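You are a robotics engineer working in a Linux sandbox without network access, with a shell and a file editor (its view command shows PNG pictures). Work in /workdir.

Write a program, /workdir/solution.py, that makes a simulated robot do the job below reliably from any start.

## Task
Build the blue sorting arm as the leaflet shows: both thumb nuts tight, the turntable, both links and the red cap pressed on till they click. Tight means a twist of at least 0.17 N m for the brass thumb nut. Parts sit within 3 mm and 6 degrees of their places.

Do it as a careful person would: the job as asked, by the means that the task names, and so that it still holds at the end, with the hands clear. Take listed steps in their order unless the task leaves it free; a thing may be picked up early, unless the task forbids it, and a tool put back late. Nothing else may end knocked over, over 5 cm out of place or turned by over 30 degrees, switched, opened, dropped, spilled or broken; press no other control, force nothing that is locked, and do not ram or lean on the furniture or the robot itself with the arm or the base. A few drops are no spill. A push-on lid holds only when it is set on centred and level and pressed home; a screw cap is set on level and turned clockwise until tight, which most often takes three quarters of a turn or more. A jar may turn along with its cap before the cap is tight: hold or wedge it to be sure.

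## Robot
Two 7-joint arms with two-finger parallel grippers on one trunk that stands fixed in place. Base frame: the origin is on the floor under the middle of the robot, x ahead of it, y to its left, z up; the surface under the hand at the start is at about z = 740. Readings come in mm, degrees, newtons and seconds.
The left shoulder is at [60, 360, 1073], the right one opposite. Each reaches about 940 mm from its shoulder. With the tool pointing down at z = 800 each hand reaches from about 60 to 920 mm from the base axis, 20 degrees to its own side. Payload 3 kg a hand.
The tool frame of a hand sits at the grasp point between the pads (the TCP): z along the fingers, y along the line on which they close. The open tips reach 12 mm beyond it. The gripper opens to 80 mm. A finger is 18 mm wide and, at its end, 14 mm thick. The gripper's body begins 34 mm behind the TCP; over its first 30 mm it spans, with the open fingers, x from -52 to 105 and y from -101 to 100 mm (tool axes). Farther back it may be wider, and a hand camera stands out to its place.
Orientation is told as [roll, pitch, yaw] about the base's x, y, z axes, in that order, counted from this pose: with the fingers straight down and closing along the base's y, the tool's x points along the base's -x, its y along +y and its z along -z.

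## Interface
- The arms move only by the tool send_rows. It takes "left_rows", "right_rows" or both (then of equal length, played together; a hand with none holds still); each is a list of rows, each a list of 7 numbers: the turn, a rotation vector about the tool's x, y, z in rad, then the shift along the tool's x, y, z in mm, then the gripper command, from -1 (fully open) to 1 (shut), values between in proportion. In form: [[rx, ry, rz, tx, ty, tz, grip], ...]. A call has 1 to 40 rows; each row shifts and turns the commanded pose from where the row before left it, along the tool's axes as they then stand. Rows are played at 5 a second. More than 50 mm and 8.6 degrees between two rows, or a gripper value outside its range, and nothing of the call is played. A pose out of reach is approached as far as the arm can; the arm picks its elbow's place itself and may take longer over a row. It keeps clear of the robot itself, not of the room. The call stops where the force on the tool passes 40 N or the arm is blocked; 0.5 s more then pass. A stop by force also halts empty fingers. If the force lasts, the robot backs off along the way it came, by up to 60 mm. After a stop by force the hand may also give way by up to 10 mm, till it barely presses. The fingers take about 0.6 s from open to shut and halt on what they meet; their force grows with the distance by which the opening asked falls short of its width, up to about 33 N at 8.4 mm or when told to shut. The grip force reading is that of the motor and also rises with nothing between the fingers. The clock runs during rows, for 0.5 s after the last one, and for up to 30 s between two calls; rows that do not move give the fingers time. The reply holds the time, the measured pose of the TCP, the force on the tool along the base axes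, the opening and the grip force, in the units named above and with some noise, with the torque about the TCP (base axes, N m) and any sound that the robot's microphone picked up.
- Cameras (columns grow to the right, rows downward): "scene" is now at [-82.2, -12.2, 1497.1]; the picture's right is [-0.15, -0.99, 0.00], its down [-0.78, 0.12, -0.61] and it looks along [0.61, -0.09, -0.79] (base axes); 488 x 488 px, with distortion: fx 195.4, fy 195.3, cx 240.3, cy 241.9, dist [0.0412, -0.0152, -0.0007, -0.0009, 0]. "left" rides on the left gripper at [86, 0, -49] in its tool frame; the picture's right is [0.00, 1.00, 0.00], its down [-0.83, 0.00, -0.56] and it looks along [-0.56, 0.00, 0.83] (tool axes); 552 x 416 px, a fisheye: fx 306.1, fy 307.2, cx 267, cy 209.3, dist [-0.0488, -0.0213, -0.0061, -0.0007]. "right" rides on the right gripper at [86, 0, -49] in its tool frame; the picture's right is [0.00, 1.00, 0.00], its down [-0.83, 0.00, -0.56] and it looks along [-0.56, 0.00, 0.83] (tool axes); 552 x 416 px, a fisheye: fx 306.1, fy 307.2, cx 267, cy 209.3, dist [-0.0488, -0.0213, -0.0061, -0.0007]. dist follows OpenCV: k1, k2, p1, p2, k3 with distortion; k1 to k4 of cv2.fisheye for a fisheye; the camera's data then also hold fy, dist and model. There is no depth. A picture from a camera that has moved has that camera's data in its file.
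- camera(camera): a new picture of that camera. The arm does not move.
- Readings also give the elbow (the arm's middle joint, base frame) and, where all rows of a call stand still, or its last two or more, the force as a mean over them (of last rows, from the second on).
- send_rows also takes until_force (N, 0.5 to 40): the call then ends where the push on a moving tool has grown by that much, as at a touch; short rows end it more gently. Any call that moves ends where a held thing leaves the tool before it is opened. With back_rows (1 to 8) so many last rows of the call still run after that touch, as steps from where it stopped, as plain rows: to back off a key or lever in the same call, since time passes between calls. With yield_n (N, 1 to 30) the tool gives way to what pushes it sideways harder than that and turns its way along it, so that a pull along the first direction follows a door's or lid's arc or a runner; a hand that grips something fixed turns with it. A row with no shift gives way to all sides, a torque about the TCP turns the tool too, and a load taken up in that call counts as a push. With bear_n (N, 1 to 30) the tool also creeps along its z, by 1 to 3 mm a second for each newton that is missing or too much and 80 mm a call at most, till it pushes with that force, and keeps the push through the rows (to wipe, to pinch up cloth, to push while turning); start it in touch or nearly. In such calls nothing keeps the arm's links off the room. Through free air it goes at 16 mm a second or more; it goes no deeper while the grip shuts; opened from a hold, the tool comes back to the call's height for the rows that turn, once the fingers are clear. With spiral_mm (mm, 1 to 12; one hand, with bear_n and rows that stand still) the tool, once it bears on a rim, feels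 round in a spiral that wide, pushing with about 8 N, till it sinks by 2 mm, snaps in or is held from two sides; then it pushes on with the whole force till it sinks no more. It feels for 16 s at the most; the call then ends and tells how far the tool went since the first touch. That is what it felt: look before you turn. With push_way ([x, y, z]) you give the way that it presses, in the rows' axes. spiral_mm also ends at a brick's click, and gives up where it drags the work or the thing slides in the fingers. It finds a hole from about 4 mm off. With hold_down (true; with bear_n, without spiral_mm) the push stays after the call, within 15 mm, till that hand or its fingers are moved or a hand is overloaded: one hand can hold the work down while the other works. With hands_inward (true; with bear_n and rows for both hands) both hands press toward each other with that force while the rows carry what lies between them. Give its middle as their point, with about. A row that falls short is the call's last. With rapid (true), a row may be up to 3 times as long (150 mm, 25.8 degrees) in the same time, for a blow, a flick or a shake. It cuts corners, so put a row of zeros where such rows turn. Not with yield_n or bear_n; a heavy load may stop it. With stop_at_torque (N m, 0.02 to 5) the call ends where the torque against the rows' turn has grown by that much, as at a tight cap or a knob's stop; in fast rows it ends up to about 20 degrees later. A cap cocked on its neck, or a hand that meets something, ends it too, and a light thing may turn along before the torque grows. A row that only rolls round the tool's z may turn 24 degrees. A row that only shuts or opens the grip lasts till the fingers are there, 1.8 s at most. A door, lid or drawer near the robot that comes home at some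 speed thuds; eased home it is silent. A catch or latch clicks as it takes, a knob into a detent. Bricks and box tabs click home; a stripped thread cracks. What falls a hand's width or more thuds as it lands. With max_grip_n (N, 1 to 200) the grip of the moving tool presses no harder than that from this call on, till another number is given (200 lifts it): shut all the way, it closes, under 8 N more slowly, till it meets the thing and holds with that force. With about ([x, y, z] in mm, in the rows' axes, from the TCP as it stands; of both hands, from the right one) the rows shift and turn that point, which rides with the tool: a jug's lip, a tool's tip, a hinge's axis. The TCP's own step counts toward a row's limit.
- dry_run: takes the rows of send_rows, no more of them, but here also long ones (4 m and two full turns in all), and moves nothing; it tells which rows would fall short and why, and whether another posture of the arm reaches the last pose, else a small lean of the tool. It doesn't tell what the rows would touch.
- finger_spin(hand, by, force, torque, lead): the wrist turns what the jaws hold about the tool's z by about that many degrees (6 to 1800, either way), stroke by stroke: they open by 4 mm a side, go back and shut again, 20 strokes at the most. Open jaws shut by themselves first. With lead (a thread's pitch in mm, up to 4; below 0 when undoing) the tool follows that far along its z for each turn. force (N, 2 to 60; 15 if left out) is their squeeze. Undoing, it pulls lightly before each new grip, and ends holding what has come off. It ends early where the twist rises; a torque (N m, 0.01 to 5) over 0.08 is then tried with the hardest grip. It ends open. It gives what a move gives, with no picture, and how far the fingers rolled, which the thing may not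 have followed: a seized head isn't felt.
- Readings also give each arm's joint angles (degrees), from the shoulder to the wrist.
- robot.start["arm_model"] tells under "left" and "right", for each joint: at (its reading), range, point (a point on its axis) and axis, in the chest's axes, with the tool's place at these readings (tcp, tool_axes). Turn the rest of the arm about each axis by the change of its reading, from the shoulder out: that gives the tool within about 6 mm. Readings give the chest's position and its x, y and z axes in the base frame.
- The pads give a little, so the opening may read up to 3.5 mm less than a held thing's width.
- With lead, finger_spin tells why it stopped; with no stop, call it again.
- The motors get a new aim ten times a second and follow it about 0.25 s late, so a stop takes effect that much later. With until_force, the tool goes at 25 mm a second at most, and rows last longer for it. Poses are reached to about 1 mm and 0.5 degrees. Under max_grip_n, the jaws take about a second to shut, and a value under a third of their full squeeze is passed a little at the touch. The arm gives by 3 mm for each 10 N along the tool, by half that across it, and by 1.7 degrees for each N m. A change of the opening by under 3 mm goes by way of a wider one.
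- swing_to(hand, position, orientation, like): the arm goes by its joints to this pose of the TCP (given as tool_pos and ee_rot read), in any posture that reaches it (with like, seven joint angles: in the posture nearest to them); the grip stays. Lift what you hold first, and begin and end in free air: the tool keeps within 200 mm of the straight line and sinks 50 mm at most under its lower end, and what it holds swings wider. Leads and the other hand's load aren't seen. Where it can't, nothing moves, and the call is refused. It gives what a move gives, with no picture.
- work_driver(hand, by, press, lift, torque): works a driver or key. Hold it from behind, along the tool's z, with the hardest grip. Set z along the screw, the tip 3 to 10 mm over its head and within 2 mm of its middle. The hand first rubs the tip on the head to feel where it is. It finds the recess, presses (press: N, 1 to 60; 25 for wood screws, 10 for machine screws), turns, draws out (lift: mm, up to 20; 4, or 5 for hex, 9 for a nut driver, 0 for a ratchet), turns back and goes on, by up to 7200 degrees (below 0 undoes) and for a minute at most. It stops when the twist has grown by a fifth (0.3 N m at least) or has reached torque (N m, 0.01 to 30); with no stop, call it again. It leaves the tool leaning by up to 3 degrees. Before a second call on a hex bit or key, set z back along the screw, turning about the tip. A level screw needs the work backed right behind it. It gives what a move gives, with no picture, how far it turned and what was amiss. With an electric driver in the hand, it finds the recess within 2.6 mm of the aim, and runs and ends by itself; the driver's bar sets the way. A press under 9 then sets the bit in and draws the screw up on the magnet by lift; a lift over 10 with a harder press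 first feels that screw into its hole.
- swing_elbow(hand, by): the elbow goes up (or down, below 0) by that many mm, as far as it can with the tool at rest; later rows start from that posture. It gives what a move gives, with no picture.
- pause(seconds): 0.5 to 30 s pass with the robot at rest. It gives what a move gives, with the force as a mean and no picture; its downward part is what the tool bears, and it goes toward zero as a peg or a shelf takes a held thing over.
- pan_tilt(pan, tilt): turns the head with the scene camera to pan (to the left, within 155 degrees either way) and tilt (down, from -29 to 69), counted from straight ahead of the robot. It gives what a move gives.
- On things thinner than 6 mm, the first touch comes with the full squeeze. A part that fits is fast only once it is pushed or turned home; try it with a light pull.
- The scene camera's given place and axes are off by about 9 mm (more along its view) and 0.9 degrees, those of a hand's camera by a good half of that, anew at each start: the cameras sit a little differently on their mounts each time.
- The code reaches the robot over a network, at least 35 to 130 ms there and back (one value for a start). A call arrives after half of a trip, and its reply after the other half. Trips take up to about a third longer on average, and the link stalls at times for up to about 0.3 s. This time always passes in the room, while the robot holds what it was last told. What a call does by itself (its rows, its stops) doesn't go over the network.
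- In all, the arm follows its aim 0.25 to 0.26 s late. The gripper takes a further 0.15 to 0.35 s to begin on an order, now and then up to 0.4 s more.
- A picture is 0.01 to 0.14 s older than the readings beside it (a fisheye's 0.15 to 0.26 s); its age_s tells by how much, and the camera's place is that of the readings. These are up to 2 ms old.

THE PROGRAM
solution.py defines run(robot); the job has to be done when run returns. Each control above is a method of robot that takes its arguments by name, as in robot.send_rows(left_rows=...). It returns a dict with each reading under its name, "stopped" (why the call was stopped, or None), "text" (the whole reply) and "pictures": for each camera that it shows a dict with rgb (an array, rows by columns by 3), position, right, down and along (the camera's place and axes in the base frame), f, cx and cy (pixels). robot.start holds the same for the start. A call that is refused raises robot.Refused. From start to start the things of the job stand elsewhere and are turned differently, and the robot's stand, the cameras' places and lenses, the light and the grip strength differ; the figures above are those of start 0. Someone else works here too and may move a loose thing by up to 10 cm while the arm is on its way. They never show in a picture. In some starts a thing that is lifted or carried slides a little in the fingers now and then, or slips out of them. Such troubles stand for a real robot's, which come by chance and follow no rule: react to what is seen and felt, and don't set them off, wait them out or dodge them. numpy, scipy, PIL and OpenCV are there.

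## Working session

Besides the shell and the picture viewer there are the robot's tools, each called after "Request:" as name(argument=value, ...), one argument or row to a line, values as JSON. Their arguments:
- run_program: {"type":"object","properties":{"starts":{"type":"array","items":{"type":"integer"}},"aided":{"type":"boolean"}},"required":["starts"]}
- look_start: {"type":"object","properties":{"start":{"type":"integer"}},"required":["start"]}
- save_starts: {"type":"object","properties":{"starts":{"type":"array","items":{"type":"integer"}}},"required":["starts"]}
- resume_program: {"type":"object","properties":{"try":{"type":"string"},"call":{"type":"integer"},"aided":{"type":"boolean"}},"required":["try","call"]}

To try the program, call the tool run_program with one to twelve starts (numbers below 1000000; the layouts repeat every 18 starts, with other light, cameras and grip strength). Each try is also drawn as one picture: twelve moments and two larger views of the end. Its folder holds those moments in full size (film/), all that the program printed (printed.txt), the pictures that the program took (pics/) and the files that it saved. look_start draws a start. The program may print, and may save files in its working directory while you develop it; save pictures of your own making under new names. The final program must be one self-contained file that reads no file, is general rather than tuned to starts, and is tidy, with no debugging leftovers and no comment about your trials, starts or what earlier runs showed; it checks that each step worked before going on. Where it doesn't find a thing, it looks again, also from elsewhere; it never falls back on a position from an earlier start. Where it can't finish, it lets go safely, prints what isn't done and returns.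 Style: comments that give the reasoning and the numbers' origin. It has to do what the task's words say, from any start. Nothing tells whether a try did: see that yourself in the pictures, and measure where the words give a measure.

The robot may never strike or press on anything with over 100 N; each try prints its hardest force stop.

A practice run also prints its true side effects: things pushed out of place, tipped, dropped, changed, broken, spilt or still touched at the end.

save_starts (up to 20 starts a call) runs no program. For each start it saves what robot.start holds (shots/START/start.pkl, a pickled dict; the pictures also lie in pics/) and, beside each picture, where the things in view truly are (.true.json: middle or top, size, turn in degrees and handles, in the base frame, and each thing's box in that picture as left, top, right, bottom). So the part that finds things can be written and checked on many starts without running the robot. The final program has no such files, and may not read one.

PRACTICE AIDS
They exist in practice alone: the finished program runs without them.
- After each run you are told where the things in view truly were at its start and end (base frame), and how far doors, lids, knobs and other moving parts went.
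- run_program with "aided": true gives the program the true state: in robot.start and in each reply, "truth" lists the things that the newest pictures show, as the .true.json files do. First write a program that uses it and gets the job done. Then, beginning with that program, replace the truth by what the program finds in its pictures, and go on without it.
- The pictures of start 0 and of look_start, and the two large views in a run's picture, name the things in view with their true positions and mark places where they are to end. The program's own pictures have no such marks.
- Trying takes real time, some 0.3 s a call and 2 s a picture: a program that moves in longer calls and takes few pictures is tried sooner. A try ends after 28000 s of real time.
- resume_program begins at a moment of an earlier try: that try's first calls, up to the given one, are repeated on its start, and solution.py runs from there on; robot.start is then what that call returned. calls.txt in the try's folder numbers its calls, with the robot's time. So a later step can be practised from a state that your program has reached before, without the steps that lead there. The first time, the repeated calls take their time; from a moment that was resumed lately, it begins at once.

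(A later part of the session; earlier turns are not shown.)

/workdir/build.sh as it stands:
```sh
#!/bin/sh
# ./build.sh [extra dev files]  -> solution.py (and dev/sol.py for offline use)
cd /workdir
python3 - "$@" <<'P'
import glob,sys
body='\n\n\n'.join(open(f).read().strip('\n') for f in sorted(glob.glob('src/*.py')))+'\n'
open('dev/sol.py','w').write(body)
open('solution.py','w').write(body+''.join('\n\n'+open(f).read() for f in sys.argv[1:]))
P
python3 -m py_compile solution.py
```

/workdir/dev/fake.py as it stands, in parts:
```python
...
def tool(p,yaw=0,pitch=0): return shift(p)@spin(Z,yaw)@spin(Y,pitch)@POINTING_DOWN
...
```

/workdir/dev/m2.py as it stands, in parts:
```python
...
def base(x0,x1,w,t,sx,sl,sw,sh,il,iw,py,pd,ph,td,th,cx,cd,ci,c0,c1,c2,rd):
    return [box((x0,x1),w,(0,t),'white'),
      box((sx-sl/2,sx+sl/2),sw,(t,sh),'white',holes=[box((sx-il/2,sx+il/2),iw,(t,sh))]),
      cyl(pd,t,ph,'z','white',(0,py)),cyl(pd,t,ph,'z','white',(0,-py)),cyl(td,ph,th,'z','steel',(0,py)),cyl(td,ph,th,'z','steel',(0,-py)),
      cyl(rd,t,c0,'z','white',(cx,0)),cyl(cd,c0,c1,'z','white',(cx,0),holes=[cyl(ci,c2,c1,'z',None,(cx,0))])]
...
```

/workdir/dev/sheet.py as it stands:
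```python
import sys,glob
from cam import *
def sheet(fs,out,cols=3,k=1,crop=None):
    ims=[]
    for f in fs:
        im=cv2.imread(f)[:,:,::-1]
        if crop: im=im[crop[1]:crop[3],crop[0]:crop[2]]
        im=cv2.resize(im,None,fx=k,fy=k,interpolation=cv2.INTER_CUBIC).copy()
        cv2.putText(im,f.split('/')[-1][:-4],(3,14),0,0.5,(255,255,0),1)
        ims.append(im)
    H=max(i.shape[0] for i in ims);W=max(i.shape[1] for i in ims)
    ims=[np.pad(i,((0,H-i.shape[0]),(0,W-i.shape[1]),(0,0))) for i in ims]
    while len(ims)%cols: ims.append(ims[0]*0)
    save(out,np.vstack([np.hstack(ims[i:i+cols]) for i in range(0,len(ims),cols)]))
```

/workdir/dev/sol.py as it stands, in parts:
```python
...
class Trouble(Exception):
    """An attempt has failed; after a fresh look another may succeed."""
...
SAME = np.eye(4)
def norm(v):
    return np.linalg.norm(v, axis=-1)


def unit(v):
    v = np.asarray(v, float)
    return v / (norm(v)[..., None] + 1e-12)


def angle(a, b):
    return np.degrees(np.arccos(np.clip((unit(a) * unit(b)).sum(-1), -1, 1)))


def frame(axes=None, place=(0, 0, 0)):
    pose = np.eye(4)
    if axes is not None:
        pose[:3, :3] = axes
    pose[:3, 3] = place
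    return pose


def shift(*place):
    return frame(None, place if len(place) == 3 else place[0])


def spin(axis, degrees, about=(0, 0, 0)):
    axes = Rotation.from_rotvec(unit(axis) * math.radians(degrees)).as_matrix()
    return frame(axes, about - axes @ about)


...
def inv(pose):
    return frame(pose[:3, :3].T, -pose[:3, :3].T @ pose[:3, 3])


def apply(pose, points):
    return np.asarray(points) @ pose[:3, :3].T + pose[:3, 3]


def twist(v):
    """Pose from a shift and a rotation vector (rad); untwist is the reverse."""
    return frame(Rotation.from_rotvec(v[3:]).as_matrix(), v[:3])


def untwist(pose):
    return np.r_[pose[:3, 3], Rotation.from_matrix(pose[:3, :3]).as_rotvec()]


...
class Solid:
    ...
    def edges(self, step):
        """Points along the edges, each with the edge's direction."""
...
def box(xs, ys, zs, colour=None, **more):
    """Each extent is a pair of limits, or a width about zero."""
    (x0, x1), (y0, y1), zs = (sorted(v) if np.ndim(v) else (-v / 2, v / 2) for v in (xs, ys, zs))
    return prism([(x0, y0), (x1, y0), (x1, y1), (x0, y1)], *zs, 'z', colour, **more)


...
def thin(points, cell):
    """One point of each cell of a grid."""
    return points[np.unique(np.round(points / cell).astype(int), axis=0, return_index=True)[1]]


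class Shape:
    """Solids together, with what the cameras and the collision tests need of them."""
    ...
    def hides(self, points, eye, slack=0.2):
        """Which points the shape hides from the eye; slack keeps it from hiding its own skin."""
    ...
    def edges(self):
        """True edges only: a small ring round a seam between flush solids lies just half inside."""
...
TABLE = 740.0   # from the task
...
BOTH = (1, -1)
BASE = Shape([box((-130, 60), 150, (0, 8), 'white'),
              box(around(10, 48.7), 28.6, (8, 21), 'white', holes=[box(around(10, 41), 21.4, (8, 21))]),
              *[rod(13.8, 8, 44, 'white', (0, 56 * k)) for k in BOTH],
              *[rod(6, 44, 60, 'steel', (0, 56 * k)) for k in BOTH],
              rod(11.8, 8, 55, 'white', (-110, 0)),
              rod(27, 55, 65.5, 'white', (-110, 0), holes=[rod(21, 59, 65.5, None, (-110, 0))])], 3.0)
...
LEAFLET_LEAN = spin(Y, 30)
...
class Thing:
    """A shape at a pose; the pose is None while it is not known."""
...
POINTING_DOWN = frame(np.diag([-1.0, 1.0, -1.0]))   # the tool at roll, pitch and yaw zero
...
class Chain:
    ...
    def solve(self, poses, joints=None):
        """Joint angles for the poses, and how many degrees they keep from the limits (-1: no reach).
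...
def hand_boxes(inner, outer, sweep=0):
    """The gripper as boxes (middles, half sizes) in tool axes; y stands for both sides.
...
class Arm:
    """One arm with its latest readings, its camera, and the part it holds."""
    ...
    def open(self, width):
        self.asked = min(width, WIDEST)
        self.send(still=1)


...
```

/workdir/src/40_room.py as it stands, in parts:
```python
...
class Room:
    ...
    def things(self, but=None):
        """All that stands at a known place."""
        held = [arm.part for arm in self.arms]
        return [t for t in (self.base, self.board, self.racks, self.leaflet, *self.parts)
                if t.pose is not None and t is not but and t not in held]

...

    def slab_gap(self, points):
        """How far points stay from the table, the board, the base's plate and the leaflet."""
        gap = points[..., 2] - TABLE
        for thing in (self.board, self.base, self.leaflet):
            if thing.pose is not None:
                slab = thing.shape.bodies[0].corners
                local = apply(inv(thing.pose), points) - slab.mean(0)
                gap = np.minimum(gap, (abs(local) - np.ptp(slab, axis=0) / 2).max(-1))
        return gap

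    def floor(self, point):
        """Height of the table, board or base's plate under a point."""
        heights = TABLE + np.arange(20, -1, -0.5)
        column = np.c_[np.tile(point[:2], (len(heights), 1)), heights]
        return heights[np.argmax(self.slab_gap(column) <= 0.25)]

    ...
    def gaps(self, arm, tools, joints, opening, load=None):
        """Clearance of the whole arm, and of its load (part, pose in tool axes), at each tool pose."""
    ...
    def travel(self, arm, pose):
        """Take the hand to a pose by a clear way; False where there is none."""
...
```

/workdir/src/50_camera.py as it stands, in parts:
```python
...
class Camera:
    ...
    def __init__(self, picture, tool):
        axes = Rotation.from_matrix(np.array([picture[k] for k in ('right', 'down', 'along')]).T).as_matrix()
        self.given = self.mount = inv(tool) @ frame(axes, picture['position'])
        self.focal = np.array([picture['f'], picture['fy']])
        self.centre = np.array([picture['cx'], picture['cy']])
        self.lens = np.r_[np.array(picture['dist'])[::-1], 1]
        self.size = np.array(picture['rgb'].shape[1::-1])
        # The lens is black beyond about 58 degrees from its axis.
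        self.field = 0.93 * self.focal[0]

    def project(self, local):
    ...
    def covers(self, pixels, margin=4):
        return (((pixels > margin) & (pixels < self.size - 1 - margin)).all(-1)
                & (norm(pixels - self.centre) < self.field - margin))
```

```bash
cd /workdir && python3 - <<'E'
s=open('src/50_camera.py').read()
s=s.replace("""        # The lens is black beyond about 58 degrees from its axis.
        self.field = 0.93 * self.focal[0]
""","""        self.field = 0.97 * self.focal[0]   # the picture is black beyond one focal length from its centre
""")
s+='''


@functools.lru_cache(maxsize=64)
def hand_shape(opening, own):
    """The gripper as something that blocks the view; its own camera sees only fingers and palm."""
    middles, halves = (part[:4 if own else 6] for part in hand_boxes(opening, opening))
    middles, halves = np.vstack([middles, middles[:3] * (1, -1, 1)]), np.vstack([halves, halves[:3]])
    return Shape([box(*zip(middle - half, middle + half)) for middle, half in zip(middles, halves)])


def hidden(points, eye, things):
    """Which points the things hide from the eye."""
    hid = np.zeros(len(points), bool)
    sights = unit(points - eye)
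    for thing in things:
        middle = thing.middle - eye
        passing = ~hid & (middle @ middle - np.maximum(sights @ middle, 0) ** 2 < thing.shape.radius ** 2)
        if passing.any():
            back = inv(thing.pose)
            hid[passing] = thing.shape.hides(apply(back, points[passing]), apply(back, eye))
    return hid


class View:
    """A picture, with the camera and the tool pose that took it and the hands that may be in it."""

    def __init__(self, rgb, camera, tool, hands):
        self.camera, self.tool, self.hands = camera, tool, hands
        # Exposure differs from picture to picture: bring the brighter parts of the table to one level.
        image = cv2.GaussianBlur(rgb.astype(np.float32), (0, 0), 0.6)
        self.image = image * np.float32(160 / np.percentile(image[:290:3, 60:-60:3].mean(2), 75))

    @property
    def pose(self):
        return self.tool @ self.camera.mount

    @property
    def eye(self):
        return self.pose[:3, 3]

    def project(self, points):
        return self.camera.project(apply(inv(self.pose), points))

    def rays(self, pixels):
        return self.camera.rays(pixels) @ self.pose[:3, :3].T

    def at_height(self, pixels, z):
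        rays = self.rays(pixels)
        return self.eye + rays * ((z - self.eye[2]) / np.minimum(rays[..., 2:], -0.05))

    def sees(self, points, things=()):
        return self.camera.covers(self.project(points)) & ~hidden(points, self.eye, [*self.hands, *things])

    def trace(self, thing, others):
        """The thing's visible edges: points, their pixels, the normals there, and their lengths in pixels."""
        lines = thing.shape.lines(apply(inv(thing.pose), self.eye))
        points = apply(thing.pose, lines[:, :3])
        seen = self.sees(points, [thing, *others])
        points = points[seen]
        pixels = self.project(points)
        along = self.project(points + lines[seen, 3:] @ thing.pose[:3, :3].T * 0.1) - pixels
        return points, pixels, unit(along[:, ::-1] * (-1, 1)), norm(along) * 10 * thing.shape.step

    def match(self, pixels, normals, reach):
        """How far along each normal the picture has its likeliest edge, and how clear that is (0 to 1)."""
        steps = np.arange(-reach - 1, reach + 1.01, 0.5)
        along = normals[:, None, ::-1] * (-1, 1)
        across = pixels[:, None] + normals[:, None] * steps[:, None]
        profile = sum(cv2.remap(self.image, (across + along * side).astype(np.float32), None, cv2.INTER_CUBIC)
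                      for side in (-1.2, 0, 1.2)) / 3
        slope = norm(profile[:, 2:] - profile[:, :-2])
        before, here, after, steps = slope[:, :-2], slope[:, 1:-1], slope[:, 2:], steps[2:-2]
        peaks = (here >= after) & (here > before) & (here > 2)
        best = np.argmax(peaks * np.sqrt(here) * np.exp(-0.5 * (steps / (0.6 * reach)) ** 2), 1)
        a, b, c, found = (v[np.arange(len(best)), best] for v in (before, here, after, peaks))
        # Grain makes slopes of up to 3 grey levels a pixel; true edges mostly have over 10.
        return (steps[best] + 0.25 * found * (a - c) / np.minimum(a - 2 * b + c, -1e-6),
                found * np.clip((b - 2) / 8, 0, 1))


def fit(things, views, others, spread, reaches=(6, 4, 3, 2, 2), axes=SAME, cameras=()):
    """Move the things, as one body, till their edges lie on those in the pictures.

    spread: how far they may be from their present pose (three shifts, three turns, in the given axes).
    reaches: how many pixels to search in each round.  The mounts of the given cameras are fitted too.
    """
    home = frame(axes[:3, :3], things[0].middle)
    # The task gives the error of a hand camera's mount as about 5 mm and 0.5 degrees.
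    spread = np.r_[spread, [4, 4, 4, 0.6, 0.6, 0.6] * len(cameras)].reshape(-1, 6)
    stiffness = (spread * np.repeat([1, math.pi / 180], 3)).ravel() ** -2.0
    moved = np.concatenate([np.zeros(6), *[untwist(inv(c.given) @ c.mount) for c in cameras]])
    for reach in reaches:
        rates, misses, weights = [np.zeros((0, len(moved)))], [[]], [[]]
        for view, thing in itertools.product(views, things):
            points, pixels, normals, lengths = view.trace(thing, [t for t in things + others if t is not thing])
            if not len(points):
                continue
            miss, clear = view.match(pixels, normals, reach)
            slope = ((view.project(points[:, None] + 0.1 * np.eye(3)) - pixels[:, None]) @ normals[..., None])[..., 0] * 10
            rate = np.zeros((len(points), len(moved)))
            for i, (pose, sign) in enumerate([(home, 1)] + [(view.pose, -(c is view.camera)) for c in cameras]):
                pull = sign * slope @ pose[:3, :3]
                rate[:, 6 * i:6 * i + 6] = np.c_[pull, np.cross(apply(inv(pose), points), pull)]
            rates.append(rate)
            misses.append(miss)
            weights.append(clear * np.minimum(lengths, 8) / 8)   # neighbouring pixels err alike
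        rates, misses, weights = (np.concatenate(v) for v in (rates, misses, weights))
        step = np.zeros(len(moved))
        for width in (0.6, 0.4, 0.3, 0.25, 0.25):
            trust = weights / (1 + ((rates @ step - misses) / (width * reach)) ** 2) ** 2 / (0.3 * reach) ** 2
            step = np.linalg.solve(rates.T * trust @ rates + np.diag(stiffness),
                                   rates.T @ (trust * misses) - stiffness * moved)
        moved += step
        motion = home @ twist(step[:6]) @ inv(home)
        home = frame(home[:3, :3], apply(motion, home[:3, 3]))
        for thing in things:
            thing.pose = motion @ thing.pose
        for camera, change in zip(cameras, step[6:].reshape(-1, 6)):
            camera.mount = camera.mount @ twist(change)
'''
open('src/50_camera.py','w').write(s)

s=open('src/40_room.py').read()
s=s.replace("""    def slab_gap(self, points):
        \"\"\"How far points stay from the table, the board, the base's plate and the leaflet.\"\"\"
        gap = points[..., 2] - TABLE
""","""    def lost(self):
        return [part for part in self.parts if part.pose is None]

    def slab_gap(self, points, wary=True):
        \"\"\"How far points stay from the table, the board, the base's plate and the leaflet.

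        While a part's place is not known, all below the top of the tallest part counts as solid.
        \"\"\"
        gap = points[..., 2] - TABLE - (85 if wary and self.lost() else 0)
""")
s=s.replace("self.slab_gap(column) <= 0.25","self.slab_gap(column, False) <= 0.25")
open('src/40_room.py','w').write(s)
E
cat > src/60_eyes.py <<'E'
# --------------------------------------------------------------------------------------------
# Looking
# --------------------------------------------------------------------------------------------

def pointing(place, yaw=0, pitch=0):
    """A tool pose with level fingers; a positive pitch lifts the camera."""
    return shift(place) @ spin(Z, yaw) @ spin(Y, pitch) @ POINTING_DOWN


class Eyes:
    """Takes the hand cameras where they see well, and keeps the room's things up to date."""

    def __init__(self, room):
        self.room = room

    def park(self, arm):
        """Out to its own side, where it is clear of the other arm and of the view."""
        place = np.array([350, math.copysign(500, arm.chain.shoulder[1]), 1080])
        if norm(arm.pose[:3, 3] - place) > 30 and not self.room.travel(arm, pointing(place)):
            raise Trouble(f'the {arm.side} hand has no clear way out')

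    def picture(self, arm):
        rgb = arm.robot.camera(camera=arm.side)['pictures'][arm.side]['rgb']
        hands = [Thing(hand_shape(round(a.opening), a is arm), a.pose) for a in self.room.arms]
        return View(rgb, arm.camera, arm.pose, hands)

    def look(self, arm, points, distance, earlier=(), but=None, turned=0):
        """A picture of the points from about that distance, from another side than the earlier views.

        turned: by how much the hand should also be turned from those views.  None if there is no way.
        """
        room, camera, target = self.room, arm.camera, points.mean(0)
        # The fingers fill the lower third of the picture, so the target is put above the middle.
        spots = [apply(camera.mount, reach * camera.rays(camera.centre + pixel))
                 for pixel in ((0, -55), (-100, -40), (100, -40)) for reach in (distance, 1.35 * distance)]
        turns = [pointing(target, yaw, pitch) for yaw in range(-180, 180, 20) for pitch in (-35, -18, 0, 20)]
        tools = np.array([turn @ shift(-spot) for turn in turns for spot in spots])
        joints, spare = arm.chain.solve(tools)
        eyes = (tools @ camera.mount)[:, :3, 3]
        cost = (np.degrees(abs(joints - arm.joints)).sum(1) / 200 + np.maximum(20 - spare, 0) / 20
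                + 3 * np.log(norm(eyes - target)))
        for view in earlier:
            cost += np.maximum(45 - angle(eyes - target, view.eye - target), 0) / 12
            cost += np.maximum(turned - angle(tools[:, :3, 1], view.tool[:3, 1]), 0) / 20
        best = [i for i in np.argsort(cost) if spare[i] > 3]
        load = arm.part and (arm.part, arm.hold)
        for batch in (np.array(best[i:i + 60]) for i in range(0, len(best), 60)):
            batch = batch[room.gaps(arm, tools[batch], joints[batch], arm.opening, load) > 14]
            for i in batch:
                blocking = [t for t in room.things(but) if t is not room.board]
                blocking += [Thing(hand_shape(round(arm.opening), True), tools[i])]
                other = room.other(arm)
                blocking += [Thing(hand_shape(round(other.opening), False), other.pose)]
                cost[i] += 6 * hidden(points, eyes[i], blocking).mean()
            for i in sorted(batch, key=lambda i: cost[i])[:5]:
                if room.travel(arm, tools[i]):
                    return self.picture(arm)
        return None
E
cat > dev/log.py <<'E'
# ---- dev tail: logging and saving of views
import pickle, time, os
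LOG = open('log.txt', 'w')
CLOCK = [0.0]
def log(*a):
    print(f'[{CLOCK[0]:6.1f}]', *a, file=LOG, flush=True)
def fmt(T):
    return np.round(T[:3, 3], 1).tolist(), np.round(Rotation.from_matrix(T[:3, :3]).as_euler('xyz', degrees=True), 1).tolist()
_read = Arm.read
def read(self, reply):
    CLOCK[0] = reply.get('clock', CLOCK[0]); self.reply = reply
    _read(self, reply)
    if self.stopped: log('   stop', self.side, self.stopped, np.round(self.force, 1))
    if reply.get('heard'): log('   heard', reply['heard'])
Arm.read = read
SHOTS = []
class Tap:
    """passes calls on and keeps the last camera reply"""
    def __init__(s, r): s.r = r; s.start = r.start; s.Refused = r.Refused; s.last = None; s.n = 0
    def __getattr__(s, k):
        f = getattr(s.r, k)
        def g(**kw):
            s.n += 1
            out = f(**kw)
            if k == 'camera': s.last = out
            return out
        return g
_picture = Eyes.picture
def picture(self, arm):
    v = _picture(self, arm)
    r = arm.robot.last
    v.number = len(SHOTS); v.truth = r.get('truth')
    SHOTS.append(dict(side=arm.side, call=arm.robot.n, tool=arm.pose, given=arm.camera.given, mount=arm.camera.mount, truth=r.get('truth'), tag=getattr(self, 'tag', ''),
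                      pic={k: x for k, x in r['pictures'][arm.side].items() if k != 'rgb'},
                      arms=[(a.opening, a.pose) for a in self.room.arms],
                      poses=[t.pose for t in (self.room.base, self.room.board, self.room.racks, self.room.leaflet, *self.room.parts)]))
    pickle.dump(SHOTS, open('shots.pkl', 'wb'))
    return v
Eyes.picture = picture
E
cat > dev/collect.py <<'E'
def run(robot):
    robot = Tap(robot)
    arms = [Arm(robot, s) for s in ('left', 'right')]; L, R = arms
    room = Room(arms); eyes = Eyes(room)
    truth = {}
    def note(ts):
        for t in ts or []: truth[(t['name'], tuple(np.round(np.array(t['centre']) / 8)))] = t
    tr = robot.start['truth']
    note(tr['things'] if isinstance(tr, dict) else tr)
    log(robot.dry_run(left_rows=[[0, 0, 0, 0, 0, -10, -1]])['text'])
    plate = [t for t in truth.values() if 'clamp' in t['name']]
    link = sorted([t for t in truth.values() if 'link' in t['name']], key=lambda t: t['centre'][1])
    B = np.array(plate[0]['centre']) - (-155, 235, 10) if plate else np.array(link[0]['centre']) - (75, 135, 42)
    B[2] = 749; log('B', B)
    room.base.pose = room.board.pose = room.racks.pose = shift(B)
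    room.leaflet.pose = shift(B + (150, 0, -9)) @ LEAFLET_LEAN
    def shot(arm, pose, tag):
        eyes.tag = tag
        if room.travel(arm, pose):
            v = eyes.picture(arm); note(v.truth['things'] if isinstance(v.truth, dict) else v.truth)
        else: log('no way', tag, fmt(pose))
    for arm, k in ((R, -1), (L, 1)):
        try:
            eyes.park(room.other(arm))
            shot(arm, pointing((560, 200 * k, 1060), 0, 15), 'first')
            shot(arm, pointing((B[0] - 40, B[1] + 330 * k, 1040), 0, 15), 'over')
            shot(arm, pointing((B[0] - 10, B[1] + 60 * k, 1040), 0, 5), 'over')
            views = []
            pts = apply(room.base.pose, thin(BASE.edges[:, :3], 25)) + (0, 0, 1)
            for i in range(4):
                eyes.tag = 'calib'
                v = eyes.look(arm, pts, 200, views, room.base, 60)
                log('calib', arm.side, v and fmt(v.tool))
                if v: views.append(v)
            for t in sorted(truth.values(), key=lambda t: t['centre'][1] * k):
                c = np.array(t['centre'])
                if (c[1] - B[1]) * k <= 0 and not (k < 0 and c[1] == B[1]) or any(w in t['name'] for w in ('side plate', 'link')) and c[1] - B[1] in (185, 245): continue
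                if 'small' in t['name'] and c[1] - B[1] > 250: continue
                views = []
                for i in range(2):
                    eyes.tag = t['name']
                    v = eyes.look(arm, c + np.array(list(itertools.product(BOTH, BOTH, (0, 1)))) * 8.0, 130 + 0.5 * max(t['size']), views)
                    log(t['name'], arm.side, v and fmt(v.tool))
                    if v: views.append(v)
        except Trouble as e:
            log('TROUBLE', e)
    eyes.park(L)
    print('done', len(SHOTS), CLOCK[0])
E
./build.sh dev/log.py dev/collect.py
```

```text
(no output)
```

Request:
run_program(
  starts=[19],
  aided=true,
)

```text
start 19: the program ran to its end; ended at 130 s after 127 calls; force stops 0; side effects: none; picture: runs/016_start19/film.png
truly, at the start (base frame, mm): large servo middle [436.0, -96.0, 773.0], turned -95.0 degrees; white clamp plate middle [465.0, 140.0, 759.0], turned -90.0 degrees; blue side plate middle [680.0, 205.0, 778.0], turned -90.0 degrees; small servo middle [600.0, 198.0, 763.0], turned -180.0 degrees; blue side plate middle [680.0, 150.0, 778.0], turned -90.0 degrees; small servo middle [600.0, 117.0, 763.0], turned 0.0 degrees; blue bridge middle [431.0, -347.0, 757.0], turned -101.0 degrees; round electromagnet middle [399.0, -251.0, 772.0], turned 156.0 degrees; wooden magnet head middle [535.0, -386.0, 764.0], turned 70.0 degrees; blue forearm middle [651.0, -330.0, 786.0], turned -90.0 degrees; brass thumb nut middle [583.0, 30.0, 756.0], turned 5.0 degrees; brass thumb nut middle [469.0, 16.0, 756.0], turned 94.0 degrees; blue turntable middle [470.0, -240.0, 759.0], turned -90.0 degrees; blue forked link middle [695.0, 90.0, 791.0], turned -180.0 degrees; blue forked link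 middle [695.0, 40.0, 791.0], turned 0.0 degrees; red end cap middle [542.0, 21.0, 756.0], turned -162.0 degrees
truly, at the end (base frame, mm): large servo middle [436.0, -96.0, 773.0], turned -95.0 degrees; white clamp plate middle [465.0, 140.0, 759.0], turned -90.0 degrees; blue side plate middle [680.0, 205.0, 778.0], turned -90.0 degrees; small servo middle [600.0, 198.0, 763.0], turned -180.0 degrees; blue side plate middle [680.0, 150.0, 778.0], turned -90.0 degrees; small servo middle [600.0, 117.0, 763.0], turned 0.0 degrees; blue bridge middle [431.0, -347.0, 757.0], turned -101.0 degrees; round electromagnet middle [399.0, -251.0, 772.0], turned 156.0 degrees; wooden magnet head middle [535.0, -386.0, 764.0], turned 70.0 degrees; blue forearm middle [651.0, -330.0, 786.0], turned -90.0 degrees; brass thumb nut middle [583.0, 30.0, 756.0], turned 5.0 degrees; brass thumb nut middle [469.0, 16.0, 756.0], turned 94.0 degrees; blue turntable middle [470.0, -240.0, 759.0], turned -90.0 degrees; blue forked link middle [695.0, 90.0, 791.0], turned -180.0 degrees; blue forked link middle [695.0, 40.0, 791.0], turned 0.0 degrees; red end cap middle [542.0, 21.0, 756.0], turned -162.0 degrees
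done 40 130.1
```

```bash
cd /workdir/dev; cut -c1-300 ../runs/016_start19/log.txt; ls ../runs/016_start19/pics | head -8; python3 -c "
from sheet import *
import glob
fs=sorted(glob.glob('../runs/016_start19/pics/*.png'))
fs=[f for f in fs if '000_' not in f]
sheet(fs[:20],'../v/a.png',5,0.66)
"
```

```text
[   0.0] every row is in reach
[   0.0] B [620. -95. 749.]
[  13.0] calib right ([601.1, -171.3, 881.9], [179.9, -20.1, 160.2])
[  17.8] calib right ([654.7, -117.3, 884.4], [179.9, 18.0, -80.1])
[  22.1] calib right ([603.4, -33.2, 889.8], [180.0, -0.2, -20.2])
[  25.5] calib right ([546.9, -32.2, 884.3], [180.0, 18.2, 60.1])
[  27.8] large servo right ([472.4, -132.3, 863.5], [-179.8, 18.0, 40.1])
[  30.1] large servo right ([395.5, -63.8, 862.3], [179.9, 17.9, 59.9])
[  34.4] blue turntable right ([504.3, -287.2, 860.2], [179.9, 17.9, 20.0])
[  38.0] blue turntable right ([447.3, -187.7, 859.2], [180.0, 18.0, 39.9])
[  40.5] round electromagnet right ([424.7, -297.3, 866.9], [-179.9, 18.0, 20.3])
[  42.7] round electromagnet right ([372.7, -203.7, 865.4], [179.9, 18.0, 39.9])
[  46.1] blue forearm right ([647.1, -392.7, 905.0], [180.0, 0.0, 0.0])
[  48.0] blue forearm right ([625.5, -270.5, 906.9], [179.9, -0.1, 20.0])
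[  51.2] blue bridge right ([446.1, -403.6, 858.5], [-179.8, 18.2, 0.1])
[  54.7] blue bridge right ([426.3, -291.5, 856.4], [180.0, 18.1, 19.9])
[  58.4] wooden magnet head right ([506.0, -385.2, 851.9], [180.0, -0.1, -0.1])
[  63.1] wooden magnet head right ([533.0, -384.1, 855.9], [-180.0, 17.9, -99.9])
[  76.3] calib left ([563.7, -158.6, 887.3], [180.0, 0.0, 160.1])
[  79.4] calib left ([645.0, -85.2, 887.1], [179.9, -0.2, 100.0])
[  84.9] calib left ([582.4, -158.9, 889.6], [-179.8, 0.0, 0.0])
[  87.8] calib left ([545.4, -158.4, 882.1], [179.8, 17.8, -59.9])
[  90.6] brass thumb nut left ([530.5, 44.4, 869.6], [-179.7, 18.0, -40.0])
[  93.3] brass thumb nut left ([430.1, -42.8, 870.8], [179.9, 18.0, -59.9])
[  96.5] red end cap left ([589.7, 70.0, 865.2], [179.8, 18.2, -20.3])
[  98.9] red end cap left ([524.6, -42.9, 862.3], [179.9, 18.0, -39.8])
[ 101.9] brass thumb nut left ([632.9, 79.6, 869.2], [179.8, 18.0, -20.0])
[ 104.5] brass thumb nut left ([566.4, -38.4, 870.5], [-179.8, 18.2, -39.7])
[ 106.6] blue forked link left ([664.7, -6.7, 890.3], [-179.8, 0.0, -20.4])
[ 108.5] blue forked link left ([682.3, 93.0, 892.6], [179.7, -0.3, 0.0])
[ 110.8] small servo left ([601.2, 117.6, 856.0], [-179.9, 18.0, 19.9])
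[ 116.1] small servo left ([612.8, 96.3, 852.1], [-179.8, 0.0, 120.1])
[ 118.4] white clamp plate left ([542.5, 135.5, 872.5], [179.8, -20.0, 120.0])
[ 120.5] white clamp plate left ([428.0, 90.9, 881.5], [179.9, -0.3, 140.1])
[ 123.6] blue side plate left ([668.6, 208.7, 879.3], [-179.9, 17.8, 159.9])
[ 126.1] blue side plate left ([719.9, 237.0, 867.2], [179.9, 18.2, 119.8])
000_left.json
000_left.png
000_right.json
000_right.png
000_scene.json
000_scene.png
007_right.json
007_right.png
```

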